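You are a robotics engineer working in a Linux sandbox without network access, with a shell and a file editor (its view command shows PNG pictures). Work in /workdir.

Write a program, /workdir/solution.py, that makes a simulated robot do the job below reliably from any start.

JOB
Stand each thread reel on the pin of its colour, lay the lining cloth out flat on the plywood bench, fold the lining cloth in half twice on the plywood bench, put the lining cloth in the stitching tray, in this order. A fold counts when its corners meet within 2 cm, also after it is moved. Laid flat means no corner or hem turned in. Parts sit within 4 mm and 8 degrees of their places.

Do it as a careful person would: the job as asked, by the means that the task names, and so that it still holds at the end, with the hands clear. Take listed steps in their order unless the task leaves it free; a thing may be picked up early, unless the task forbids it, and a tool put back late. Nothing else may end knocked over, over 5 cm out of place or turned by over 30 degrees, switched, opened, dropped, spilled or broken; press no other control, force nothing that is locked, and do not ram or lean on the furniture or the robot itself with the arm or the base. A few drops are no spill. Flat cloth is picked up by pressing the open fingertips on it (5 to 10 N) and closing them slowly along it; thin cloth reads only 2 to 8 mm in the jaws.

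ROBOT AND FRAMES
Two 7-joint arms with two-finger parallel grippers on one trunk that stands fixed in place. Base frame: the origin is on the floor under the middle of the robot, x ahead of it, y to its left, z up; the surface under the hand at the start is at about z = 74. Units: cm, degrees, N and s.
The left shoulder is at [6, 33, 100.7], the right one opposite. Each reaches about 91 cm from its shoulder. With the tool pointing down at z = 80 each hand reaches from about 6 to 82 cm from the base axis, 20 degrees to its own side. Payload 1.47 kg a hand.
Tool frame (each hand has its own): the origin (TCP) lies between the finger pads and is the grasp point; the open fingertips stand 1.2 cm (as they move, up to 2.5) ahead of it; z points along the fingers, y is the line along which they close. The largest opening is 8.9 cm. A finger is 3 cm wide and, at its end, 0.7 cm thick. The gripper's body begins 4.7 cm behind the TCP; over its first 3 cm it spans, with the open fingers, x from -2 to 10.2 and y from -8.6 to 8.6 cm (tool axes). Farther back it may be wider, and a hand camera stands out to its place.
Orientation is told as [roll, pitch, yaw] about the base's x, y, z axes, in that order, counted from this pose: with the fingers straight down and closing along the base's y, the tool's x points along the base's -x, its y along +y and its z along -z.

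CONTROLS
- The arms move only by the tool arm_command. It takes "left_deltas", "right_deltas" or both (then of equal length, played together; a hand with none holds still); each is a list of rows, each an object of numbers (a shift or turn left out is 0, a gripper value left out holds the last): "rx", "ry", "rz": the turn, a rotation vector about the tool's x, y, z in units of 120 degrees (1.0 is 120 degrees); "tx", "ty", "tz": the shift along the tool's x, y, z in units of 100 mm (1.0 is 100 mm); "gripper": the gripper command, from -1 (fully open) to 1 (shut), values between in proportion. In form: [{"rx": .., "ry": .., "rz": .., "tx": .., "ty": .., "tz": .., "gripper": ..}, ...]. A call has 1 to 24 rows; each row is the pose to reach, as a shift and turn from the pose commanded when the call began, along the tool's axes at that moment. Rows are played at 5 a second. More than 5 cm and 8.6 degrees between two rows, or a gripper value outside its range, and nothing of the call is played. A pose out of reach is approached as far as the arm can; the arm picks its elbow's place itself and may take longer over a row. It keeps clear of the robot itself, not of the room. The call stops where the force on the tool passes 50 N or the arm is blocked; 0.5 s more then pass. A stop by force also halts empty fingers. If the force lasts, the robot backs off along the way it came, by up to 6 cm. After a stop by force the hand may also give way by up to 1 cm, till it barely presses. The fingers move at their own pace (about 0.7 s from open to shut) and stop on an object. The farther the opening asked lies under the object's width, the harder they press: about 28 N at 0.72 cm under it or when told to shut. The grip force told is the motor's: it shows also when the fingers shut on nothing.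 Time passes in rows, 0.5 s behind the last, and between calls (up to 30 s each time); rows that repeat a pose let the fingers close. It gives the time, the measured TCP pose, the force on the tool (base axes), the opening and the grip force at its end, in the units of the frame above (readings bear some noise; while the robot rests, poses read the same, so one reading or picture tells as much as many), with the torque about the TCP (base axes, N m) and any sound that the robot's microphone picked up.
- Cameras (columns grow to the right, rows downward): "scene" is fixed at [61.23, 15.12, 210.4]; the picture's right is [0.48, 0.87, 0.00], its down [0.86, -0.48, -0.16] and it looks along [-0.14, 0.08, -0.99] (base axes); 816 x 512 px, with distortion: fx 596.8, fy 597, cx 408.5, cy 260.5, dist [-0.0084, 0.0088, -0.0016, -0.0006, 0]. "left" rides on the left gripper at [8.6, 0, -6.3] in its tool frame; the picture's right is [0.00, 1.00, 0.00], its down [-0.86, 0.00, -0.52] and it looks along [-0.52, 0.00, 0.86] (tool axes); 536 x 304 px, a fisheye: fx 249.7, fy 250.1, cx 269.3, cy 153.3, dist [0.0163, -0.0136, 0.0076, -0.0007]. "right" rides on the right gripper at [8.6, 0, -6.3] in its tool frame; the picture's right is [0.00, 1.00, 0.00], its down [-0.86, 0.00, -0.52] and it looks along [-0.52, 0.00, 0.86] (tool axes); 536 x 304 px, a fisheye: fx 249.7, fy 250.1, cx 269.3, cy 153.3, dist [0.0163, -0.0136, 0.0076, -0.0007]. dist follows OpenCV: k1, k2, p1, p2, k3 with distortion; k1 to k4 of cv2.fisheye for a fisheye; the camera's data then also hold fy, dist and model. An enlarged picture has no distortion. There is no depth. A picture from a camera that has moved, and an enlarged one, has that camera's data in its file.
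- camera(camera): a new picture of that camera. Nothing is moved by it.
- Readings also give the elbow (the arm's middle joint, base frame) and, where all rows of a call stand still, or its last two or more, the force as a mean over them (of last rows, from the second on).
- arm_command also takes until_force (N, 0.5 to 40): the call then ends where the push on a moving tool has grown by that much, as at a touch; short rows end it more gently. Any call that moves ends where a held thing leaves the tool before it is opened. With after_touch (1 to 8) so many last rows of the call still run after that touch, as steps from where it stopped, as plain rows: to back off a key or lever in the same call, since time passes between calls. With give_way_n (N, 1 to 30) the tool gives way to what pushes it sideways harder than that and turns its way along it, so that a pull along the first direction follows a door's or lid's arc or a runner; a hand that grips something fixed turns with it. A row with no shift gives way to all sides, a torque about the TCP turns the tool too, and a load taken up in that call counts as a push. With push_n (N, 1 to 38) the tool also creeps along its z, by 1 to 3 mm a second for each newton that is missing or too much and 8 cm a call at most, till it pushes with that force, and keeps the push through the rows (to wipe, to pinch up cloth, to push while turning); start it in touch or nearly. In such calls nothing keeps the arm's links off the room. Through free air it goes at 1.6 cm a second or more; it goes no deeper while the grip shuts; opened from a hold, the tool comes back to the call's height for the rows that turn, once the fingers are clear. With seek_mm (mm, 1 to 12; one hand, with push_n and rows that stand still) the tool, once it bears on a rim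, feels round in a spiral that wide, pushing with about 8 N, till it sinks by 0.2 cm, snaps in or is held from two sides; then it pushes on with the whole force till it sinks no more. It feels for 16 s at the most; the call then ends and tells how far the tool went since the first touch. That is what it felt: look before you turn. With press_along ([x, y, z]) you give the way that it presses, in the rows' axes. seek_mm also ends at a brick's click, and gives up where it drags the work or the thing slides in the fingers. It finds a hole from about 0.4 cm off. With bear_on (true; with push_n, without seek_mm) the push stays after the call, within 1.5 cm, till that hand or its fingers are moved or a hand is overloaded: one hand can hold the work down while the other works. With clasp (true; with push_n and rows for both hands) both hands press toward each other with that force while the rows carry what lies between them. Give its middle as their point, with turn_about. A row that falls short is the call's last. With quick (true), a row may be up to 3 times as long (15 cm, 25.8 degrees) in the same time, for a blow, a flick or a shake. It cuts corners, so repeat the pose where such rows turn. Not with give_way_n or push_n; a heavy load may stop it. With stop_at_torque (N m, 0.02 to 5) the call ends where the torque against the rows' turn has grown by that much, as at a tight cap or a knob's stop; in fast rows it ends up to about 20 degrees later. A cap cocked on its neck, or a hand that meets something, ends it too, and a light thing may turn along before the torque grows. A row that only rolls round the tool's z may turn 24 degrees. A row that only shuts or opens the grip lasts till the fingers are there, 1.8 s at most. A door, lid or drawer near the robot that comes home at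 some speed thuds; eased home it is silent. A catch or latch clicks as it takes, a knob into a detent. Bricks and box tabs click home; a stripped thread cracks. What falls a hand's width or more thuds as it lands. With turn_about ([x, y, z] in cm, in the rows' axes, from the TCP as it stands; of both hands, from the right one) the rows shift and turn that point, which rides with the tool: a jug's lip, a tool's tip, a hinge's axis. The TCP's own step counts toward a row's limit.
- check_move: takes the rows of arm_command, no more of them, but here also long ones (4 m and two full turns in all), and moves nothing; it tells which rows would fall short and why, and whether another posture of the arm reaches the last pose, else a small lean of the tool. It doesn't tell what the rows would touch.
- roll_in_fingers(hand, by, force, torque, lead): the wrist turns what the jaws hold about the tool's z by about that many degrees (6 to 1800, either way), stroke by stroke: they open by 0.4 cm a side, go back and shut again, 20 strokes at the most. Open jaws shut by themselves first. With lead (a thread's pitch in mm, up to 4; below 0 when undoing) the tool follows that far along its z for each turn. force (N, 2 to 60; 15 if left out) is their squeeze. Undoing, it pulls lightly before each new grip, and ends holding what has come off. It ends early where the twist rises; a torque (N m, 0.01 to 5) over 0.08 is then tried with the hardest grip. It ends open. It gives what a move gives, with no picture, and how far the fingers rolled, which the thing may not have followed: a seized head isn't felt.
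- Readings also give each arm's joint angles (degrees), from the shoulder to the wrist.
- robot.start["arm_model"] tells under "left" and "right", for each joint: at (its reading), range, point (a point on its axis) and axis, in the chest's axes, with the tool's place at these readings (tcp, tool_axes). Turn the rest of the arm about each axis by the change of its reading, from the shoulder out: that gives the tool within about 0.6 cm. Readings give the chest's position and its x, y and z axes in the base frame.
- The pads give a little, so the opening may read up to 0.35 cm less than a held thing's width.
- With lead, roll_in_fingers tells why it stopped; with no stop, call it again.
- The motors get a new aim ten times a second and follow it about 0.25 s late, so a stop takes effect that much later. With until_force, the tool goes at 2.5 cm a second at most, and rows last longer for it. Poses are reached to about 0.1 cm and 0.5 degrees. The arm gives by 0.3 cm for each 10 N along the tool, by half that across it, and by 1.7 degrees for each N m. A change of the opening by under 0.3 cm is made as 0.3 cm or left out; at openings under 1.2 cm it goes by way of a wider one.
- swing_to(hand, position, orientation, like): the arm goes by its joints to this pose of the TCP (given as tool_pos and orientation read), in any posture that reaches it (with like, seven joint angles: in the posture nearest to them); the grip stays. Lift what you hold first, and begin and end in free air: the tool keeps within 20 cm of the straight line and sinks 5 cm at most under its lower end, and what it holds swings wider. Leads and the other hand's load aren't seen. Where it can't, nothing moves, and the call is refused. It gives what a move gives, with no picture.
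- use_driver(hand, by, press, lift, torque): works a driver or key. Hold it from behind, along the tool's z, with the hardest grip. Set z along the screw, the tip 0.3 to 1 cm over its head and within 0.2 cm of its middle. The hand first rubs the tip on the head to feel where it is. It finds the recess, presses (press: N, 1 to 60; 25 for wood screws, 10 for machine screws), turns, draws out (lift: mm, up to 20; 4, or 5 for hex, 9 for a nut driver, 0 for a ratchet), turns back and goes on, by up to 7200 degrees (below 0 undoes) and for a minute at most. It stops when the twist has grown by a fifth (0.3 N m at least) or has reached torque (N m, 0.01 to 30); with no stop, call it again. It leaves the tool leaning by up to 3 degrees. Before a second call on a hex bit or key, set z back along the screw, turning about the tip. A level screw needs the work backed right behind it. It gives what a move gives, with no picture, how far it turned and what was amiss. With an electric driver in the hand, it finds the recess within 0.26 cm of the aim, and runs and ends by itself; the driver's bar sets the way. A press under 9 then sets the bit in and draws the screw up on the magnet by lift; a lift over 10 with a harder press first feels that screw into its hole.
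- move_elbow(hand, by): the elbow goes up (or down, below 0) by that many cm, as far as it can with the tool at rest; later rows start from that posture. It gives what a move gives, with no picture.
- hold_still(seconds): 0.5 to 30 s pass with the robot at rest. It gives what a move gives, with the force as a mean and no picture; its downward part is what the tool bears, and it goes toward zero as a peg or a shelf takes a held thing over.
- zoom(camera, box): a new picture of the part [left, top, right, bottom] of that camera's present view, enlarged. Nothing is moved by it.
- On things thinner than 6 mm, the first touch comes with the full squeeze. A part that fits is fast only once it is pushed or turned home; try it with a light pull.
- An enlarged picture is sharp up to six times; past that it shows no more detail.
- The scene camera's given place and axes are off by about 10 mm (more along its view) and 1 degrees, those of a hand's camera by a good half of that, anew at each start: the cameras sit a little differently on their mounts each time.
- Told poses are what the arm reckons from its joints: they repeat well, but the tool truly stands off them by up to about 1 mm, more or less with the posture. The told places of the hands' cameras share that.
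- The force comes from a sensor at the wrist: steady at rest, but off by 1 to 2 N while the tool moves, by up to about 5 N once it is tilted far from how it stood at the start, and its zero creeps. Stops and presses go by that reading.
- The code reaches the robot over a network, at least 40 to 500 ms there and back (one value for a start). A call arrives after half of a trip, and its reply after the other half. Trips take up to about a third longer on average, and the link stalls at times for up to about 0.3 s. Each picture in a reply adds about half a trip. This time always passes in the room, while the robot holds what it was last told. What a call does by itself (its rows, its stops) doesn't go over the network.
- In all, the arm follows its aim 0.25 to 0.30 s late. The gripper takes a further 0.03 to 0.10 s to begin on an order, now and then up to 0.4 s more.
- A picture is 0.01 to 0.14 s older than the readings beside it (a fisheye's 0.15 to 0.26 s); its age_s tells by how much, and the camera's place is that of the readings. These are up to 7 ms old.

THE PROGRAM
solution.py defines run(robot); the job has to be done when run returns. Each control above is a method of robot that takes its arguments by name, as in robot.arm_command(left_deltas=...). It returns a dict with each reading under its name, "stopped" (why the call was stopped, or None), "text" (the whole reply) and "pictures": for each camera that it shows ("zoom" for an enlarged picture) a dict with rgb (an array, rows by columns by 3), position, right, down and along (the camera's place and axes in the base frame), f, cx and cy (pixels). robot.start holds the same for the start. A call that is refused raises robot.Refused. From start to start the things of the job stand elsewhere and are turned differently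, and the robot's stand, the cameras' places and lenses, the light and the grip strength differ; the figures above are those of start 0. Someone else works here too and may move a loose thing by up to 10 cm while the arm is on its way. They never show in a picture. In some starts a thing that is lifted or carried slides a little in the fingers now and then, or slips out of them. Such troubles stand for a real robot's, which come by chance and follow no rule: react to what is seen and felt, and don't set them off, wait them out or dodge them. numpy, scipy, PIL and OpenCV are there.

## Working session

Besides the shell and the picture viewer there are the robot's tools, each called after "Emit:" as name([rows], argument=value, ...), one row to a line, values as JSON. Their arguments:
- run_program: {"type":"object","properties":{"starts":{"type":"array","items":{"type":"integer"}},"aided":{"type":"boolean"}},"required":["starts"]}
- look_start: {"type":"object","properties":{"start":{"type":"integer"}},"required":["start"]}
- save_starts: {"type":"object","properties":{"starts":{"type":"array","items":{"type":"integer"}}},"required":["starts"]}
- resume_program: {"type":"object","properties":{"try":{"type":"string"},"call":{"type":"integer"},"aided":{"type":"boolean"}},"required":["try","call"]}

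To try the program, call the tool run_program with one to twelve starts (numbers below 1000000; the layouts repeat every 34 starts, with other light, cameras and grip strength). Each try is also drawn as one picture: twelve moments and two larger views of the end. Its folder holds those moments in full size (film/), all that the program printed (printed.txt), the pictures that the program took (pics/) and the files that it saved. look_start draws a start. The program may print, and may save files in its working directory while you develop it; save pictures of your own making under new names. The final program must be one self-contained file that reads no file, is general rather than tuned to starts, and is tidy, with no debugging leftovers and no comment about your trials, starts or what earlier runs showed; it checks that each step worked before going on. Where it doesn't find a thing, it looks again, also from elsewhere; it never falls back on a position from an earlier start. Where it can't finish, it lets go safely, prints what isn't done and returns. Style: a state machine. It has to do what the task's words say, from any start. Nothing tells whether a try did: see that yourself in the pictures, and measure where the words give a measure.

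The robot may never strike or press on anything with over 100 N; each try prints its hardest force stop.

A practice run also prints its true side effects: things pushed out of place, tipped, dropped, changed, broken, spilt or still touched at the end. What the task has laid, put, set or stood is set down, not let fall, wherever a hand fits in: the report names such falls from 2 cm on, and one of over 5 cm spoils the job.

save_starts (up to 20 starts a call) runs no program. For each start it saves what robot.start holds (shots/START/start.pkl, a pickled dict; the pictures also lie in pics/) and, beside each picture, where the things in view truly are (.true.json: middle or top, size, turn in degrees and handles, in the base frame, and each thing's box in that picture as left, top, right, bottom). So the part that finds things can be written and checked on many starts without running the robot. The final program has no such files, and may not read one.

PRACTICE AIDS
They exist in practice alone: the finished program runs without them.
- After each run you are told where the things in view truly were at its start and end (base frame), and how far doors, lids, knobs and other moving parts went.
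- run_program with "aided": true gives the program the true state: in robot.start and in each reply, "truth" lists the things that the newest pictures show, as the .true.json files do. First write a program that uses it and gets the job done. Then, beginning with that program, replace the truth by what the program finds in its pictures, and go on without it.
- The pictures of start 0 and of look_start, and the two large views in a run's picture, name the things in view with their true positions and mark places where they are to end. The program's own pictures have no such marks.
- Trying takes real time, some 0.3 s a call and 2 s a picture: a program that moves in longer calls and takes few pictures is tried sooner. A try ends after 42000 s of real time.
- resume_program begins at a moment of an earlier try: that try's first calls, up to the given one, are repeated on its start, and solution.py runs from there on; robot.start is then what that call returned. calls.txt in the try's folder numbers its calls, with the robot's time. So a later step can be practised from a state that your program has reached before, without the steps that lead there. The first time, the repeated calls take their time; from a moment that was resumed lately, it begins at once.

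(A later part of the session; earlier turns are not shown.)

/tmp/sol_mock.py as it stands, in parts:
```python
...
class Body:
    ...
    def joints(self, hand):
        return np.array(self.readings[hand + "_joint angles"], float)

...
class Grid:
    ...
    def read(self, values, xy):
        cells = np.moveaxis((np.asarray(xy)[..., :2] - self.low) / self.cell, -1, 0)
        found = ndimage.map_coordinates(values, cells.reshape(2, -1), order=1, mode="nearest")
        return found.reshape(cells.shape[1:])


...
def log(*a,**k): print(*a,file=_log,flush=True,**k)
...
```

View /workdir/tmp/a.png

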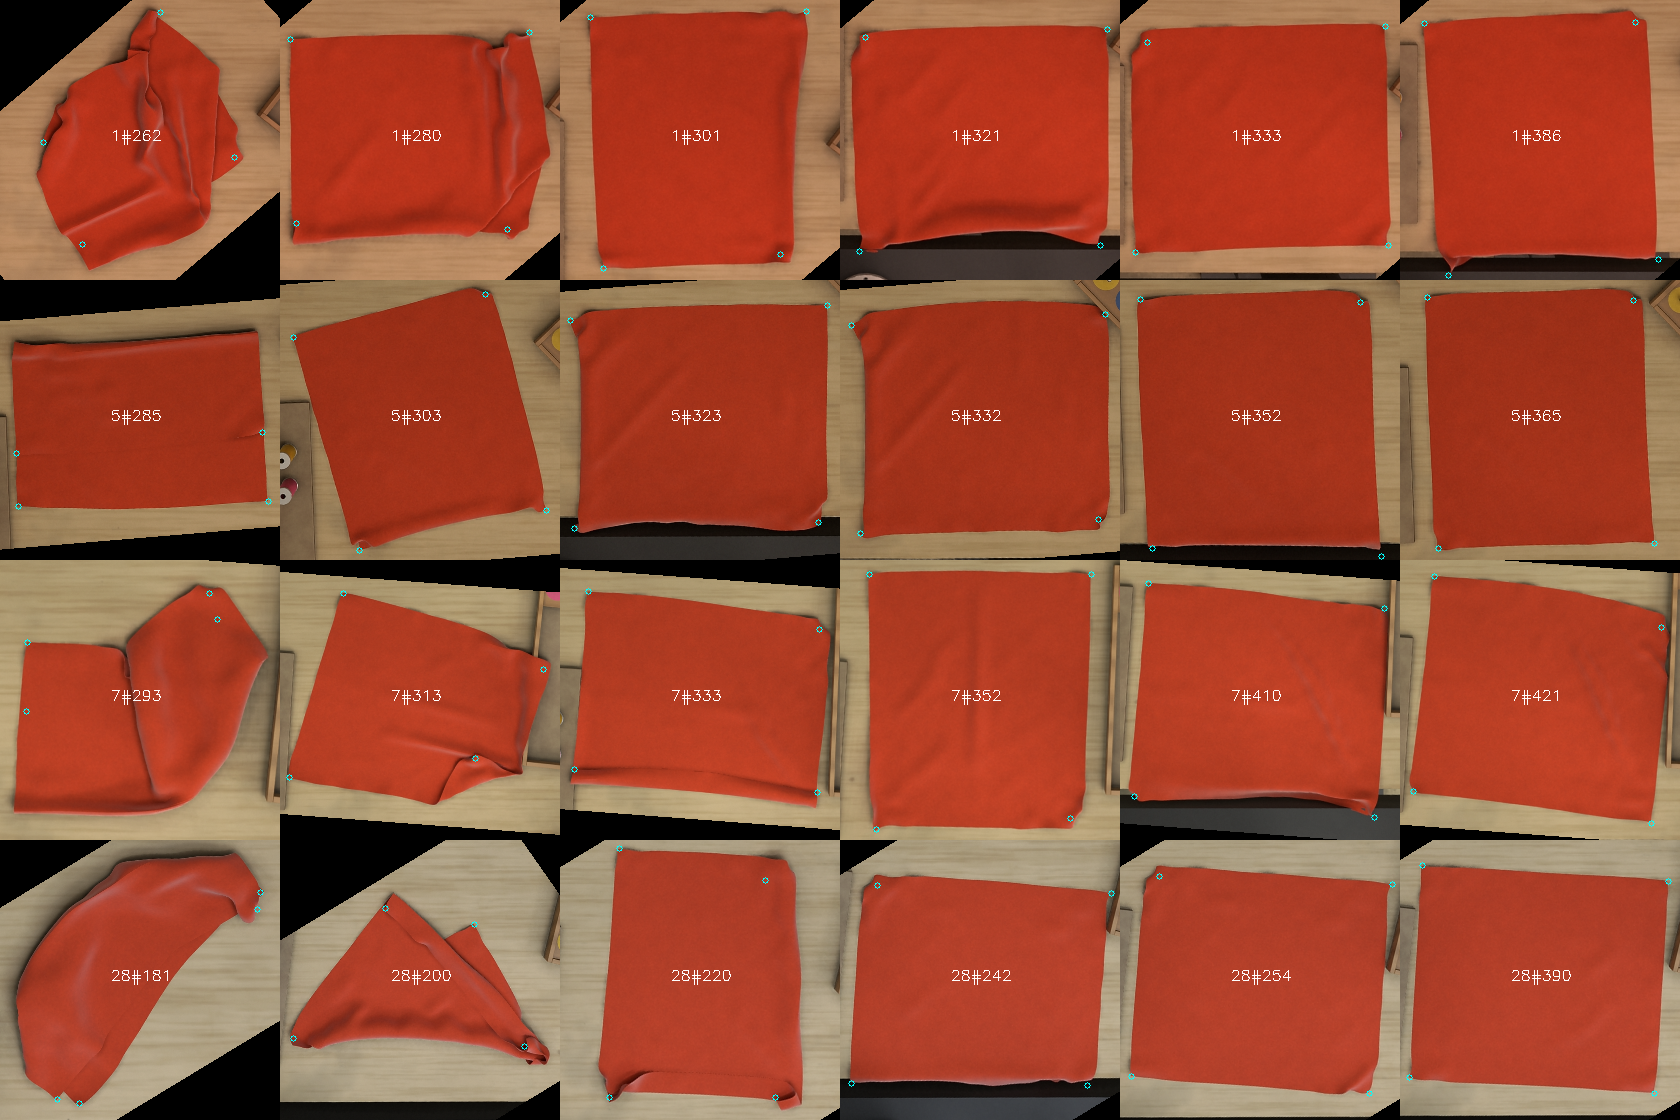

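```bash
cd /workdir; cat > dev/f2s.py <<'EOF'
import sys,re,glob,numpy as np
np.set_printoptions(precision=1,suppress=True)
for d in sorted(sum([glob.glob(f'/workdir/runs/{r}_start*') for r in sys.argv[1:]],[])):
    L=open(d+'/log.txt').read().split('\n'); C=None; st=''
    for i,l in enumerate(L):
        if l.startswith('  LOOK'):
            m=re.search(r'#(\d+) area (\d+) .*uneven (\S+) folds (\S+) stuck \d+ (.*)',l); t=eval(m[5]); C=t and np.array(t[1]); n=m[1]
        if l.startswith('STATE'): st=l.split()[1]
        if l.startswith('  PINCH') and st=='fold_again' and C is not None:
            m=re.search(r'PINCH (\w+) spot \[\s*(\S+)\s+(\S+)\s*\] in (\S+) .*open (\S+) F (\S+) h(\S+) lean \[(.*)\] -> w (\S+)',l)
            s=np.array([float(m[2]),float(m[3])]); a=np.radians(float(m[4])); u=np.array([np.cos(a),np.sin(a)])
            k=np.argsort(np.linalg.norm(C[:,:2]-s,axis=1))[:2]; k=k[np.argsort(C[k,2])]
            F=[re.search(r'F\[(.*?)\]',x)[1] for x in L[i-8:i] if 'arm_c' in x][-3:]
            Z=[re.search(r' [LR] \[(.*?)\]',x)[1].split()[2] for x in L[i-8:i] if 'arm_c' in x][-3:]
            print(d.split('/')[-1][:3],d.split('start')[-1],'#'+n,m[1][0],'in',m[4],'o',m[5][:3],'h',m[7],'lean',m[8],'W',m[9],'depth lo/hi',(s-C[k,:2])@u,'z',C[k,2]-74,'F',F[-2],Z)
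EOF
python dev/f2s.py 089 | cut -c1-200; grep -n -A22 "STATE fold_again" runs/089_start5/log.txt | sed -n '1,32p' | cut -c1-200
```

```text
089 1 #206 l in 92 o 5.9 h 2 lean -7. -0. W 0.22 depth lo/hi [3.9 4.5] z [0.1 0.5] F -3.2  3.5 14.8 ['76.41', '76.34', '76.9']
089 1 #218 l in -90 o 5.9 h 0 lean -7. -0. W 0.55 depth lo/hi [3.7 4.4] z [0.4 0.5] F -8.6  1.3 21.5 ['76.41', '76.31', '76.85']
089 12 #121 r in -91 o 5.9 h -1 lean  0. -0. W 0.23 depth lo/hi [4.2 4.4] z [0.1 0.2] F -2.1 -2.9 11.6 ['76.18', '76.11', '76.62']
089 12 #245 r in -91 o 5.9 h -1 lean  0. -0. W 0.21 depth lo/hi [3.4 4.4] z [0.1 0.1] F -2.5 -2.9 10.4 ['76.19', '76.08', '76.76']
089 12 #259 l in 91 o 5.9 h 1 lean -7. -0. W 0.39 depth lo/hi [4.7 3.4] z [0.1 1.1] F -3.3  3.5 13.1 ['76.41', '76.35', '76.82']
089 18 #169 l in -91 o 5.1 h -1 lean  0. -0. W 0.6 depth lo/hi [4.4 3.6] z [0.1 0.2] F -6.2 -1.1 19.3 ['76.47', '76.4', '76.7']
089 23 #190 r in -84 o 5.1 h 6 lean 0. 0. W 0.43 depth lo/hi [3.9 4.4] z [0.4 0.6] F -2.7 -2.7 12.3 ['76.47', '76.42', '76.66']
089 27 #292 l in 91 o 5.9 h 1 lean -7. -0. W 0.45 depth lo/hi [4.3 3.4] z [0.4 0.7] F -3.4  2.6 13.3 ['76.36', '76.25', '76.82']
089 28 #136 l in -91 o 5.9 h -1 lean -7.  0. W 0.35 depth lo/hi [1.9 4.6] z [0.1 0.1] F -9.1  0.3 23.3 ['76.35', '76.23', '76.79']
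089 28 #437 l in -90 o 5.9 h 0 lean -7. -0. W 0.19 depth lo/hi [4.5 4.3] z [0.3 0.3] F -6.6 -0.5 21.1 ['76.39', '76.28', '76.84']
089 32 #191 l in -91 o 5.1 h -1 lean -16.   0. W 0.52 depth lo/hi [4.4 3.7] z [0.1 0.2] F -7.3 -0.8 18.9 ['76.66', '76.58', '76.94']
089 33 #135 l in -91 o 5.9 h -1 lean  0. -0. W 0.66 depth lo/hi [4.  3.7] z [0.1 0.2] F -7.1  1.  20.8 ['76.22', '76.11', '76.63']
089 4 #198 l in 91 o 5.9 h 1 lean 0. 0. W 0.26 depth lo/hi [4.  3.9] z [0.3 1.1] F -4.9  3.1 17.2 ['76.2', '76.11', '76.62']
089 4 #210 l in 90 o 5.9 h 0 lean 7. 0. W 0.29 depth lo/hi [4.7 4.3] z [0.4 1.3] F -5.   2.5 18.  ['76.37', '76.3', '76.83']
089 4 #324 l in 91 o 5.9 h 1 lean 0. 0. W 0.45 depth lo/hi [4.2 4.1] z [0.6 0.7] F -4.   2.  17.1 ['76.2', '76.16', '76.65']
089 5 #155 l in 91 o 5.9 h 1 lean -7. -0. W 0.19 depth lo/hi [4.2 4.5] z [0.1 0.6] F -3.   2.7 13.7 ['76.4', '76.34', '76.78']
089 5 #167 l in 89 o 5.9 h -1 lean -7.  0. W 0.19 depth lo/hi [5.5 3.6] z [0.1 0.3] F -2.8  2.8 13.3 ['76.41', '76.34', '76.82']
089 7 #258 r in 92 o 5.9 h 2 lean 0. 0. W 0.49 depth lo/hi [4.3 4.2] z [0.1 0.2] F -5.5 -3.3 17.9 ['76.22', '76.1', '76.68']
295:STATE fold_again
296-  #156 [382.9s real 1025 cpu 17] swing  L [ 31.56 -16.87  90.95] h1 l[-7.  1.] w3.47 F[-0.1 -0.4  0.3] T[ 0.07  0.03 -0.01] dq 88 off 1.5
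297-  #157 [385.0s real 1026 cpu 17] arm_c  L [ 31.44 -17.01  83.47] h1 l[-7.  1.] w5.89 F[-0.1 -0.3  0.2] T[ 0.04  0.02 -0.03]
298-      C 21.1,19.0,74.8 20.7,-18.3,74.1 20.7,-18.6,74.6 21.0,18.7,74.9 0.51 75.1
299-  #158 [387.9s real 1028 cpu 17] arm_c {'until_force': 15.0} L [ 31.49 -16.86  78.15] h1 l[-7.  1.] w5.89 F[-0.2 -0.5  0.2] T[ 0.07  0.05 -0.02]
300-      C 21.1,19.0,74.8 20.7,-18.3,74.1 20.7,-18.6,74.6 21.0,18.7,74.9 0.51 75.1
301-  #159 [389.4s real 1030 cpu 17] arm_c  L [ 31.55 -17.04  76.4 ] h2 l[-7.  1.] w5.92 F[-1.   0.3  4.3] T[ 0.17  0.02 -0.06]
302-      C 21.1,19.0,74.8 20.7,-18.3,74.1 20.7,-18.6,74.7 21.0,18.7,74.9 0.51 75.1
303-  #160 [390.4s real 1032 cpu 17] arm_c  L [ 31.56 -17.12  76.34] h2 l[-6.  1.] w6.01 F[-3.   2.7 13.7] T[ 0.37  0.15 -0.08]
304-      C 21.1,19.0,74.8 20.7,-18.3,74.1 20.7,-18.6,74.7 21.0,18.7,74.9 0.51 75.1
305-  #161 [394.4s real 1049 cpu 17] arm_c  L [ 31.54 -14.07  76.78] h1 l[-7.  3.] w0.19 F[ 0.  -0.6  0.7] T[ 0.06  0.03 -0.01]
306-      C 21.0,18.2,74.8 25.4,-16.8,74.7 23.7,-18.8,74.1 20.9,17.9,74.9 0.46 76.5
307-  PINCH left spot [ 31.21 -13.93] in 91 ridge False open 5.9 F 20.0 h1 lean [-7. -0.] -> w 0.19
308-  #162 [395.5s real 1054 cpu 17] arm_c  L [ 31.56 -14.1   76.76] h1 l[-7.  3.] w0.19 F[-0.7  0.4  4. ] T[ 0.13  0.04 -0.04]
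309-      C 21.0,18.2,74.8 25.4,-16.8,74.6 23.7,-18.8,74.1 20.9,17.9,74.9 0.46 76.5
310-  #163 [396.5s real 1058 cpu 17] arm_c  L [ 31.59 -14.21  76.74] h1 l[-6.  2.] w0.19 F[-2.5  3.9 16. ] T[ 0.24  0.15 -0.09]
311-      C 21.0,18.2,74.8 25.4,-16.7,74.5 23.6,-18.8,74.1 20.9,17.9,74.9 0.46 76.5
312-  #164 [400.5s real 1070 cpu 17] arm_c  L [ 31.47 -16.87  91.32] h1 l[-7.  1.] w5.83 F[-0.1 -0.5  0.3] T[ 0.07  0.02 -0.02]
313-      C 21.0,18.2,74.8 24.8,-17.2,74.3 22.4,-19.0,74.1 20.9,17.9,74.9 0.48 76.3
314-STATE look_at_cloth
315-  #165 [403.4s real 1072 cpu 17] swing  L [31.96 48.06 95.  ] h15 l[-0. -0.] w5.83 F[ 0.1 -0.5  0.3] T[ 0.07  0.01 -0.02] dq 88 off 0.6
316-  #166 camera scene
317-  #167 zoom scene
--
320:STATE fold_again
321-  #168 [409.0s real 1077 cpu 19] swing  L [ 32.15 -16.6   91.  ] h-1 l[-7.  1.] w5.83 F[-0.1 -0.4  0.3] T[ 0.05  0.03 -0.01] dq 88 off 1.2
322-  #169 [411.0s real 1078 cpu 19] arm_c  L [ 31.99 -16.79  83.43] h-1 l[-7.  2.] w5.83 F[-0.2 -0.4  0.4] T[ 0.05  0.03 -0.02]
323-      C 21.0,18.2,74.8 24.8,-17.2,74.3 22.4,-19.0,74.1 20.9,17.9,74.9 0.48 76.3
324-  #170 [414.0s real 1079 cpu 19] arm_c {'until_force': 15.0} L [ 32.12 -16.62  78.13] h-1 l[-7.  2.] w5.83 F[-0.1 -0.4  0.3] T[ 0.07  0.03 -0.01]
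325-      C 21.0,18.2,74.8 24.8,-17.2,74.3 22.4,-19.0,74.1 20.9,17.9,74.9 0.48 76.3
326-  #171 [415.4s real 1082 cpu 19] arm_c  L [ 32.11 -16.74  76.41] h-1 l[-7.  1.] w5.89 F[-0.8  0.7  3.5] T[-0.01  0.03 -0.01]
327-      C 21.0,18.2,74.8 24.7,-17.3,74.4 22.4,-19.0,74.1 20.9,17.9,74.9 0.48 76.3
```

```bash
cd /workdir/dev; python lk.py 089 1#206 1#218 1#231 4#198 4#210 4#222 5#155 5#167 5#179 12#121 12#135 28#437 28#449 12#245 12#259 27#159 28#136 5#267 size=280 cols=6
```

```text
(no output)
```

View /workdir/tmp/a.png

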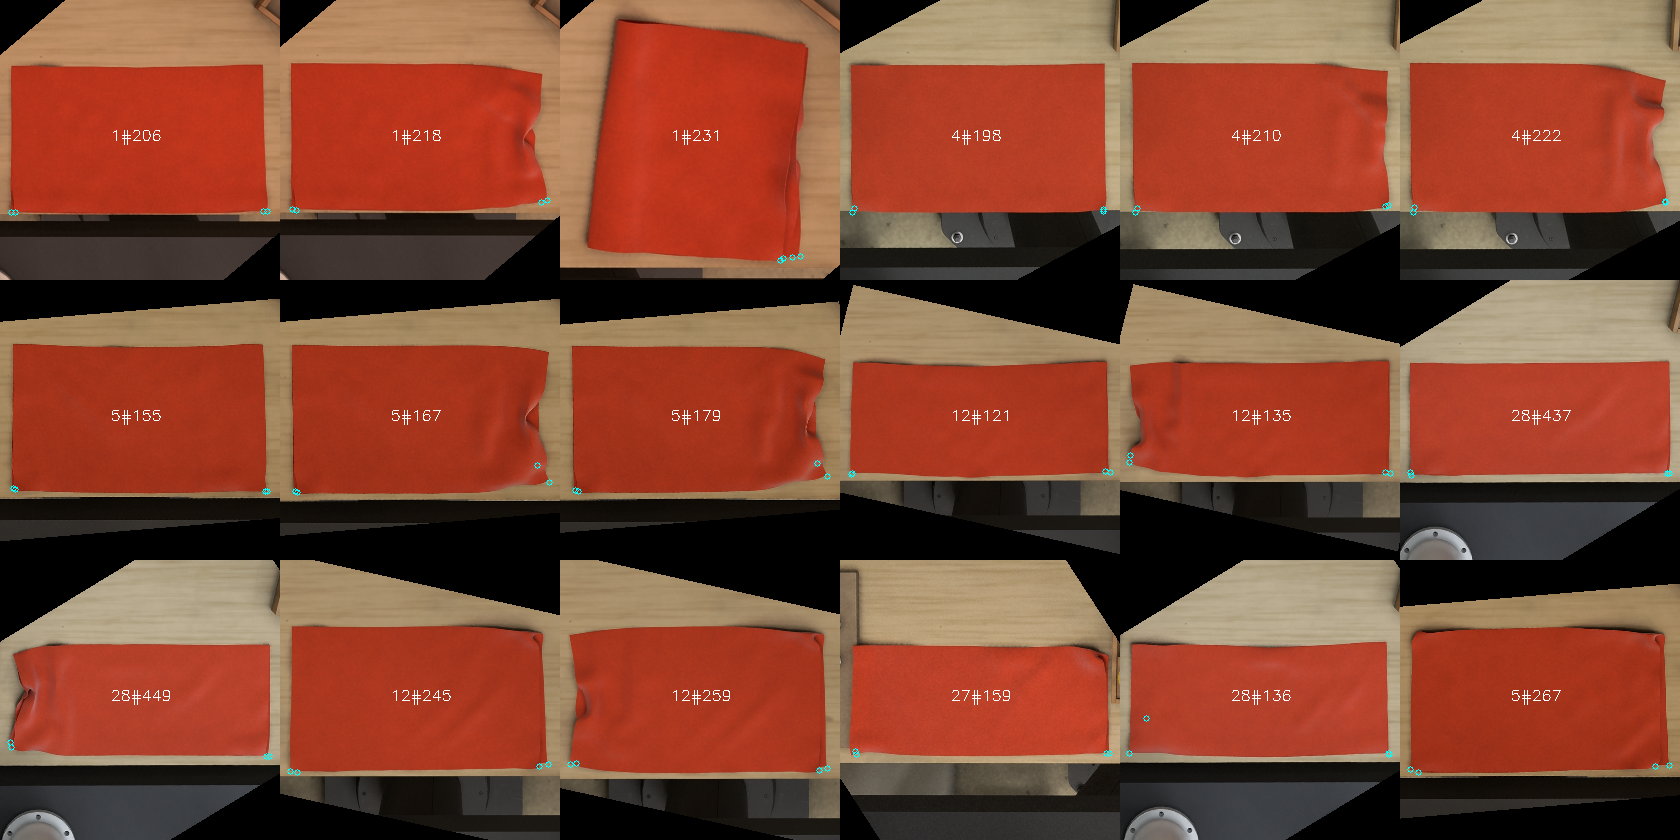

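```bash
cd /workdir; cat > dev/f2s.py <<'EOF'
import sys,re,glob,json,numpy as np
np.set_printoptions(precision=1,suppress=True)
out=[]
for d in sorted(sum([glob.glob(f'/workdir/runs/{r}_start*') for r in sys.argv[1:]],[])):
    L=open(d+'/log.txt').read().split('\n'); C=None; st=''; J=None
    for i,l in enumerate(L):
        if l.startswith('  LOOK'):
            m=re.search(r'#(\d+) area (\d+) .*uneven (\S+) folds (\S+) stuck \d+ (.*)',l); t=eval(m[5]); C=t and np.array(t[1]); n=m[1]
        if l.startswith('STATE'): st=l.split()[1]
        if l.startswith('  PINCH') and st=='fold_again' and C is not None:
            J=J or {(r:=json.loads(x))['n']:r for x in open(d+'/joints.jsonl')}
            m=re.search(r'PINCH (\w+) spot \[\s*(\S+)\s+(\S+)\s*\] in (\S+) .*open (\S+) F (\S+) h(\S+) lean \[(.*)\] -> w (\S+)',l); h=m[1]
            s=np.array([float(m[2]),float(m[3])]); a=np.radians(float(m[4])); u=np.array([np.cos(a),np.sin(a),0]); v=np.array([-u[1],u[0],0])
            k=np.argsort(np.linalg.norm(C[:,:2]-s,axis=1))[:2]; k=k[np.argsort(C[k,2])]
            N=[int(re.search(r'#(\d+)',x)[1]) for x in L[i-14:i] if 'arm_c' in x]; n0=[q for q in N if 'until_force' in J[q]['args']][-1]
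            F=np.subtract(J[N[-2]][h+'_ft_force'],J[n0][h+'_ft_force']); T=100*np.subtract(J[N[-2]][h+'_wrist_torque'],J[n0][h+'_wrist_torque']); rz=74-J[N[-2]][h+'_tool_pos'][2]
            r=np.array([(rz*F[0]-T[1])/F[2],(T[0]+rz*F[1])/F[2],0])
            C2=np.array([list(map(float,p.split(','))) for p in L[i-1].split()[1:5]])
            out.append((float(m[9]),f"{d.split('/')[-1][:3]} {d.split('start')[-1]:>2} #{n} {h[0]} in {m[4]:>3} o {m[5][:3]} lean {m[8]:9} W {m[9]:4} depth {(s-C[k,:2])@u[:2]} z {C[k,2]-74} Fz {F[2]:.0f} Fu {F@u:.1f} cop {r@u:.1f} side {r@v:.1f} moved {np.linalg.norm(C2[k,:2]-C[k,:2],axis=1)}"))
for o in sorted(out): print(o[1])
EOF
python dev/f2s.py 089 08[0-7] 07[5-9] | cut -c1-200
```

```text
089  5 #155 l in  91 o 5.9 lean -7. -0.   W 0.19 depth [4.2 4.5] z [0.1 0.6] Fz 14 Fu 3.2 cop 1.7 side -1.2 moved [4.9 3. ]
089  5 #167 l in  89 o 5.9 lean -7.  0.   W 0.19 depth [5.5 3.6] z [0.1 0.3] Fz 13 Fu 3.2 cop 1.4 side -0.9 moved [1.5 1. ]
089 28 #437 l in -90 o 5.9 lean -7. -0.   W 0.19 depth [4.5 4.3] z [0.3 0.3] Fz 21 Fu 0.3 cop 0.1 side 1.0 moved [2.2 4.1]
089 12 #245 r in -91 o 5.9 lean  0. -0.   W 0.21 depth [3.4 4.4] z [0.1 0.1] Fz 11 Fu 2.8 cop 1.1 side 1.1 moved [3.  3.1]
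089  1 #206 l in  92 o 5.9 lean -7. -0.   W 0.22 depth [3.9 4.5] z [0.1 0.5] Fz 15 Fu 3.3 cop 1.2 side -0.7 moved [1.5 2.2]
089 12 #121 r in -91 o 5.9 lean  0. -0.   W 0.23 depth [4.2 4.4] z [0.1 0.2] Fz 12 Fu 3.1 cop 0.7 side 0.5 moved [4.9 2.7]
089  4 #198 l in  91 o 5.9 lean 0. 0.     W 0.26 depth [4.  3.9] z [0.3 1.1] Fz 17 Fu 3.1 cop 1.9 side 0.4 moved [2.2 1.7]
089  4 #210 l in  90 o 5.9 lean 7. 0.     W 0.29 depth [4.7 4.3] z [0.4 1.3] Fz 18 Fu 2.3 cop 1.8 side 1.2 moved [1.5 1.4]
089 28 #136 l in -91 o 5.9 lean -7.  0.   W 0.35 depth [1.9 4.6] z [0.1 0.1] Fz 23 Fu -0.3 cop -0.4 side 1.4 moved [1.  2.4]
089 12 #259 l in  91 o 5.9 lean -7. -0.   W 0.39 depth [4.7 3.4] z [0.1 1.1] Fz 13 Fu 3.0 cop 1.0 side -1.3 moved [2.3 2.6]
078  9 #4 l in -91 o 5.9 lean  0. -0.   W 0.4  depth [4.5 3.9] z [0.3 0.9] Fz 19 Fu -2.3 cop -1.2 side 0.3 moved [1.8 1.4]
089 23 #190 r in -84 o 5.1 lean 0. 0.     W 0.43 depth [3.9 4.4] z [0.4 0.6] Fz 12 Fu 1.8 cop -1.8 side 0.3 moved [1.6 1.7]
081  9 #4 l in  90 o 5.9 lean -7. -0.   W 0.44 depth [4.7 4.3] z [0.1 0.2] Fz 11 Fu 2.7 cop 0.9 side -1.3 moved [2.4 2. ]
082  9 #4 l in  90 o 5.9 lean -7. -0.   W 0.44 depth [4.7 4.3] z [0.1 0.2] Fz 12 Fu 3.0 cop 0.9 side -0.7 moved [2.3 1.8]
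089  4 #324 l in  91 o 5.9 lean 0. 0.     W 0.45 depth [4.2 4.1] z [0.6 0.7] Fz 17 Fu 2.6 cop 1.4 side 0.8 moved [1.7 1.4]
089 27 #292 l in  91 o 5.9 lean -7. -0.   W 0.45 depth [4.3 3.4] z [0.4 0.7] Fz 13 Fu 2.9 cop 0.8 side -1.2 moved [1.8 1.9]
089  7 #258 r in  92 o 5.9 lean 0. 0.     W 0.49 depth [4.3 4.2] z [0.1 0.2] Fz 19 Fu -2.4 cop -1.2 side 0.6 moved [2.  1.9]
089 32 #191 l in -91 o 5.1 lean -16.   0. W 0.52 depth [4.4 3.7] z [0.1 0.2] Fz 19 Fu 1.6 cop 0.1 side 0.7 moved [1.5 1.6]
075  9 #4 l in -91 o 5.9 lean  0. -0.   W 0.53 depth [4.5 3.9] z [0.3 0.9] Fz 18 Fu -1.4 cop -0.1 side -0.6 moved [1.8 1.3]
079  9 #4 l in -91 o 5.9 lean  0. -0.   W 0.53 depth [4.5 3.9] z [0.3 0.9] Fz 18 Fu -1.9 cop -0.6 side 0.3 moved [1.9 1.8]
080  9 #4 l in  90 o 5.9 lean -7. -0.   W 0.53 depth [4.7 4.3] z [0.1 0.2] Fz 13 Fu 2.8 cop 1.1 side -0.8 moved [1.8 1.7]
083  9 #4 l in  90 o 5.9 lean -7. -0.   W 0.53 depth [4.7 4.3] z [0.1 0.2] Fz 12 Fu 2.1 cop 0.2 side -1.2 moved [1.7 1.6]
084  9 #4 l in  90 o 5.9 lean -7. -0.   W 0.53 depth [4.7 4.3] z [0.1 0.2] Fz 12 Fu 2.8 cop 0.9 side -1.0 moved [2.1 1.9]
089  1 #218 l in -90 o 5.9 lean -7. -0.   W 0.55 depth [3.7 4.4] z [0.4 0.5] Fz 22 Fu -0.7 cop -1.1 side 1.1 moved [1.8 1.8]
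077  9 #4 l in -91 o 5.9 lean  0. -0.   W 0.59 depth [4.5 3.9] z [0.3 0.9] Fz 20 Fu -2.5 cop -0.9 side 0.2 moved [1.9 1.6]
089 18 #169 l in -91 o 5.1 lean  0. -0.   W 0.6  depth [4.4 3.6] z [0.1 0.2] Fz 19 Fu 1.4 cop -3.6 side 0.3 moved [1.2 1.5]
089 33 #135 l in -91 o 5.9 lean  0. -0.   W 0.66 depth [4.  3.7] z [0.1 0.2] Fz 21 Fu -1.0 cop -0.1 side -0.4 moved [2.4 1.8]
```

```bash
cd /workdir/dev; python lk.py 089 12#286 12#295 23#216 23#225 32#216 32#225 32#236 18#194 18#203 18#222 27#317 27#326 27#345 33#160 33#171 33#189 4#349 7#274 size=280 cols=6; cd ..; for s in 12 23 32 18 27 33; do echo == $s; sed -n '/STATE push_to_edge/,/LOOK/p' runs/089_start$s/log.txt | grep -A1 "arm_c" | grep -v "^--" | sed -n '3,12p' | sed -E 's/\[[0-9.]+s real.*\] arm_c//; s/ T\[.*//' | paste - - | cut -c1-200 | head -4; done
```

```text
== 12
  #289  {'until_force': 15.0} L [38.82 26.64 77.37] h-85 l[-0. -0.] w8.05 F[-0.4  0.6 -0.1]	      C 26.9,22.5,74.8 26.0,22.1,74.1 25.9,23.2,74.1 26.6,23.3,74.3 0.26 76.8
  #290   L [38.84 26.77 75.59] h-86 l[0. 0.] w8.05 F[-0.8  0.5  4.1]	      C 26.9,22.5,74.8 26.0,22.1,74.1 25.9,23.2,74.1 26.6,23.3,74.3 0.26 76.8
  #291   L [35.38  7.23 75.57] h-86 l[0. 0.] w8.07 F[-0.4  4.7  6.8]	      C 24.9,8.7,75.8 24.3,9.0,74.0 24.6,9.8,74.1 25.3,9.5,74.3 0.25 77.0
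  #292   L [35.43  7.14 90.88] h-85 l[-0. -0.] w8.0 F[-0.3  0.7 -0.1]	      C 24.3,8.8,75.1 23.8,8.9,73.9 24.0,9.8,73.7 24.6,9.6,74.2 0.25 76.9
== 23
  #219  {'until_force': 15.0} L [ 36.67 -16.43  78.11] h10 l[-0.  0.] w0.0 F[0.6 0.8 0.5]	      C 23.8,-16.2,74.2 23.7,-17.2,74.1 24.2,-16.6,74.4 23.1,-16.6,74.2 0.26 75.6
  #220   L [ 36.57 -16.47  76.49] h10 l[0. 0.] w0.0 F[-0.1  1.2  3.4]	      C 23.8,-16.2,74.2 23.7,-17.2,74.1 24.2,-16.6,74.4 23.1,-16.6,74.2 0.26 75.6
  #221   L [30.81 -1.99 76.46] h10 l[ 0. -0.] w0.0 F[ 1.9 -2.5  5.6]	      C 19.5,-4.9,74.2 19.4,-5.8,74.2 19.8,-5.2,74.3 18.8,-5.4,74.0 0.24 75.7
  #222   L [30.78 -1.91 90.8 ] h9 l[-0.  0.] w0.0 F[0.6 0.8 0.4]	      C 19.0,-4.3,74.1 18.9,-5.2,74.1 19.3,-4.7,74.3 18.4,-4.8,73.9 0.25 75.4
== 32
  #219  {'until_force': 15.0} L [39.06  9.28 78.26] h0 l[0. 0.] w0.0 F[-0.9  0.   0.2]	      C 25.5,11.3,75.1 25.7,11.3,74.1 25.8,11.1,74.1 26.0,11.2,75.0 0.25 75.4
  #220   L [39.09  9.22 76.41] h-0 l[0. 0.] w0.0 F[-1.8  0.9  3.6]	      C 25.5,11.3,75.1 25.7,11.3,74.1 25.8,11.1,74.1 26.0,11.2,75.0 0.25 75.4
  #221   L [36.3  20.4  76.43] h-0 l[-0. -0.] w0.0 F[-1.4 -3.7  6.5]	      C 23.5,18.8,75.1 23.9,18.6,73.9 24.0,18.4,74.0 24.0,18.8,75.1 0.26 75.5
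  #222   L [36.09 20.49 90.75] h1 l[0. 0.] w0.0 F[-0.6 -0.2  0.4]	      C 23.1,19.1,75.1 23.6,18.9,73.7 23.7,18.7,73.8 23.6,19.1,75.2 0.26 75.4
== 18
  #197  {'until_force': 15.0} L [ 38.13 -15.52  77.31] h-88 l[-0. -0.] w7.96 F[0.2 0.1 0.2]	      C 25.1,-13.3,74.1 25.5,-13.4,74.4 25.4,-12.7,74.5 24.9,-13.0,74.1 0.26 75.6
  #198   L [ 38.13 -15.67  75.59] h-88 l[ 0. -0.] w8.0 F[0.2 0.8 3.7]	      C 25.1,-13.3,74.1 25.5,-13.4,74.4 25.4,-12.7,74.5 24.9,-13.0,74.1 0.26 75.6
  #199   L [35.76 -6.57 75.59] h-88 l[ 0. -0.] w8.0 F[ 0.9 -3.2  4.1]	      C 23.2,-6.1,73.7 23.6,-6.1,74.3 23.2,-5.4,74.5 23.0,-5.9,73.6 0.26 75.5
  #200   L [35.78 -6.29 90.86] h-88 l[-0.  0.] w7.96 F[ 0.2  0.1 -0.3]	      C 23.2,-5.5,73.2 23.3,-5.7,74.2 23.0,-5.0,74.4 23.0,-5.4,73.0 0.26 75.5
== 27
  #320  {'until_force': 15.0} L [39.34 31.   78.41] h-1 l[ 7. -0.] w0.0 F[-0.7 -0.3  0.1]	      C 26.2,29.6,74.1 26.3,30.1,74.6 26.2,29.7,74.7 26.3,29.3,74.1 0.26 75.6
  #321   L [39.29 30.95 76.56] h-1 l[ 7. -0.] w0.0 F[-1.5 -0.6  3.8]	      C 26.2,29.6,74.1 26.3,30.1,74.6 26.2,29.7,74.7 26.3,29.3,74.1 0.26 75.6
  #322   L [35.89 18.7  76.56] h-1 l[ 7. -0.] w0.0 F[-0.9  3.   5. ]	      C 23.7,20.1,74.0 23.5,19.9,74.4 23.4,19.4,74.4 23.9,19.9,74.0 0.26 75.3
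  #323   L [35.86 18.66 90.96] h-1 l[ 7. -0.] w0.0 F[-0.7  0.1  0.4]	      C 23.6,20.0,73.9 23.3,19.8,74.4 23.2,19.3,74.4 23.8,19.8,73.9 0.26 75.3
== 33
  #163  {'until_force': 15.0} R [37.18 -5.46 77.51] h90 l[ 0. -7.] w8.01 F[-0.5  0.4 -0.1]	      C 26.6,-2.9,74.2 25.9,-3.2,74.4 25.7,-2.5,74.3 25.2,-1.9,74.3 0.26 75.5
  #164   R [37.15 -5.44 75.69] h90 l[ 0. -7.] w8.05 F[-0.5  0.4  1.4]	      C 26.6,-2.9,74.2 25.9,-3.2,74.4 25.7,-2.5,74.3 25.2,-1.9,74.3 0.26 75.5
  #165   R [37.15 -5.44 75.68] h90 l[ 0. -7.] w8.05 F[-0.5 -0.2  2.9]	      C 26.6,-2.9,74.2 25.9,-3.2,74.4 25.7,-2.5,74.3 25.2,-1.9,74.3 0.26 75.5
  #166   R [34.61  6.02 75.68] h90 l[ 0. -7.] w8.08 F[-0.5 -3.5  6.1]	      C 24.2,6.9,74.1 23.6,6.6,74.3 23.3,7.2,74.3 22.8,7.8,74.3 0.25 75.5
```

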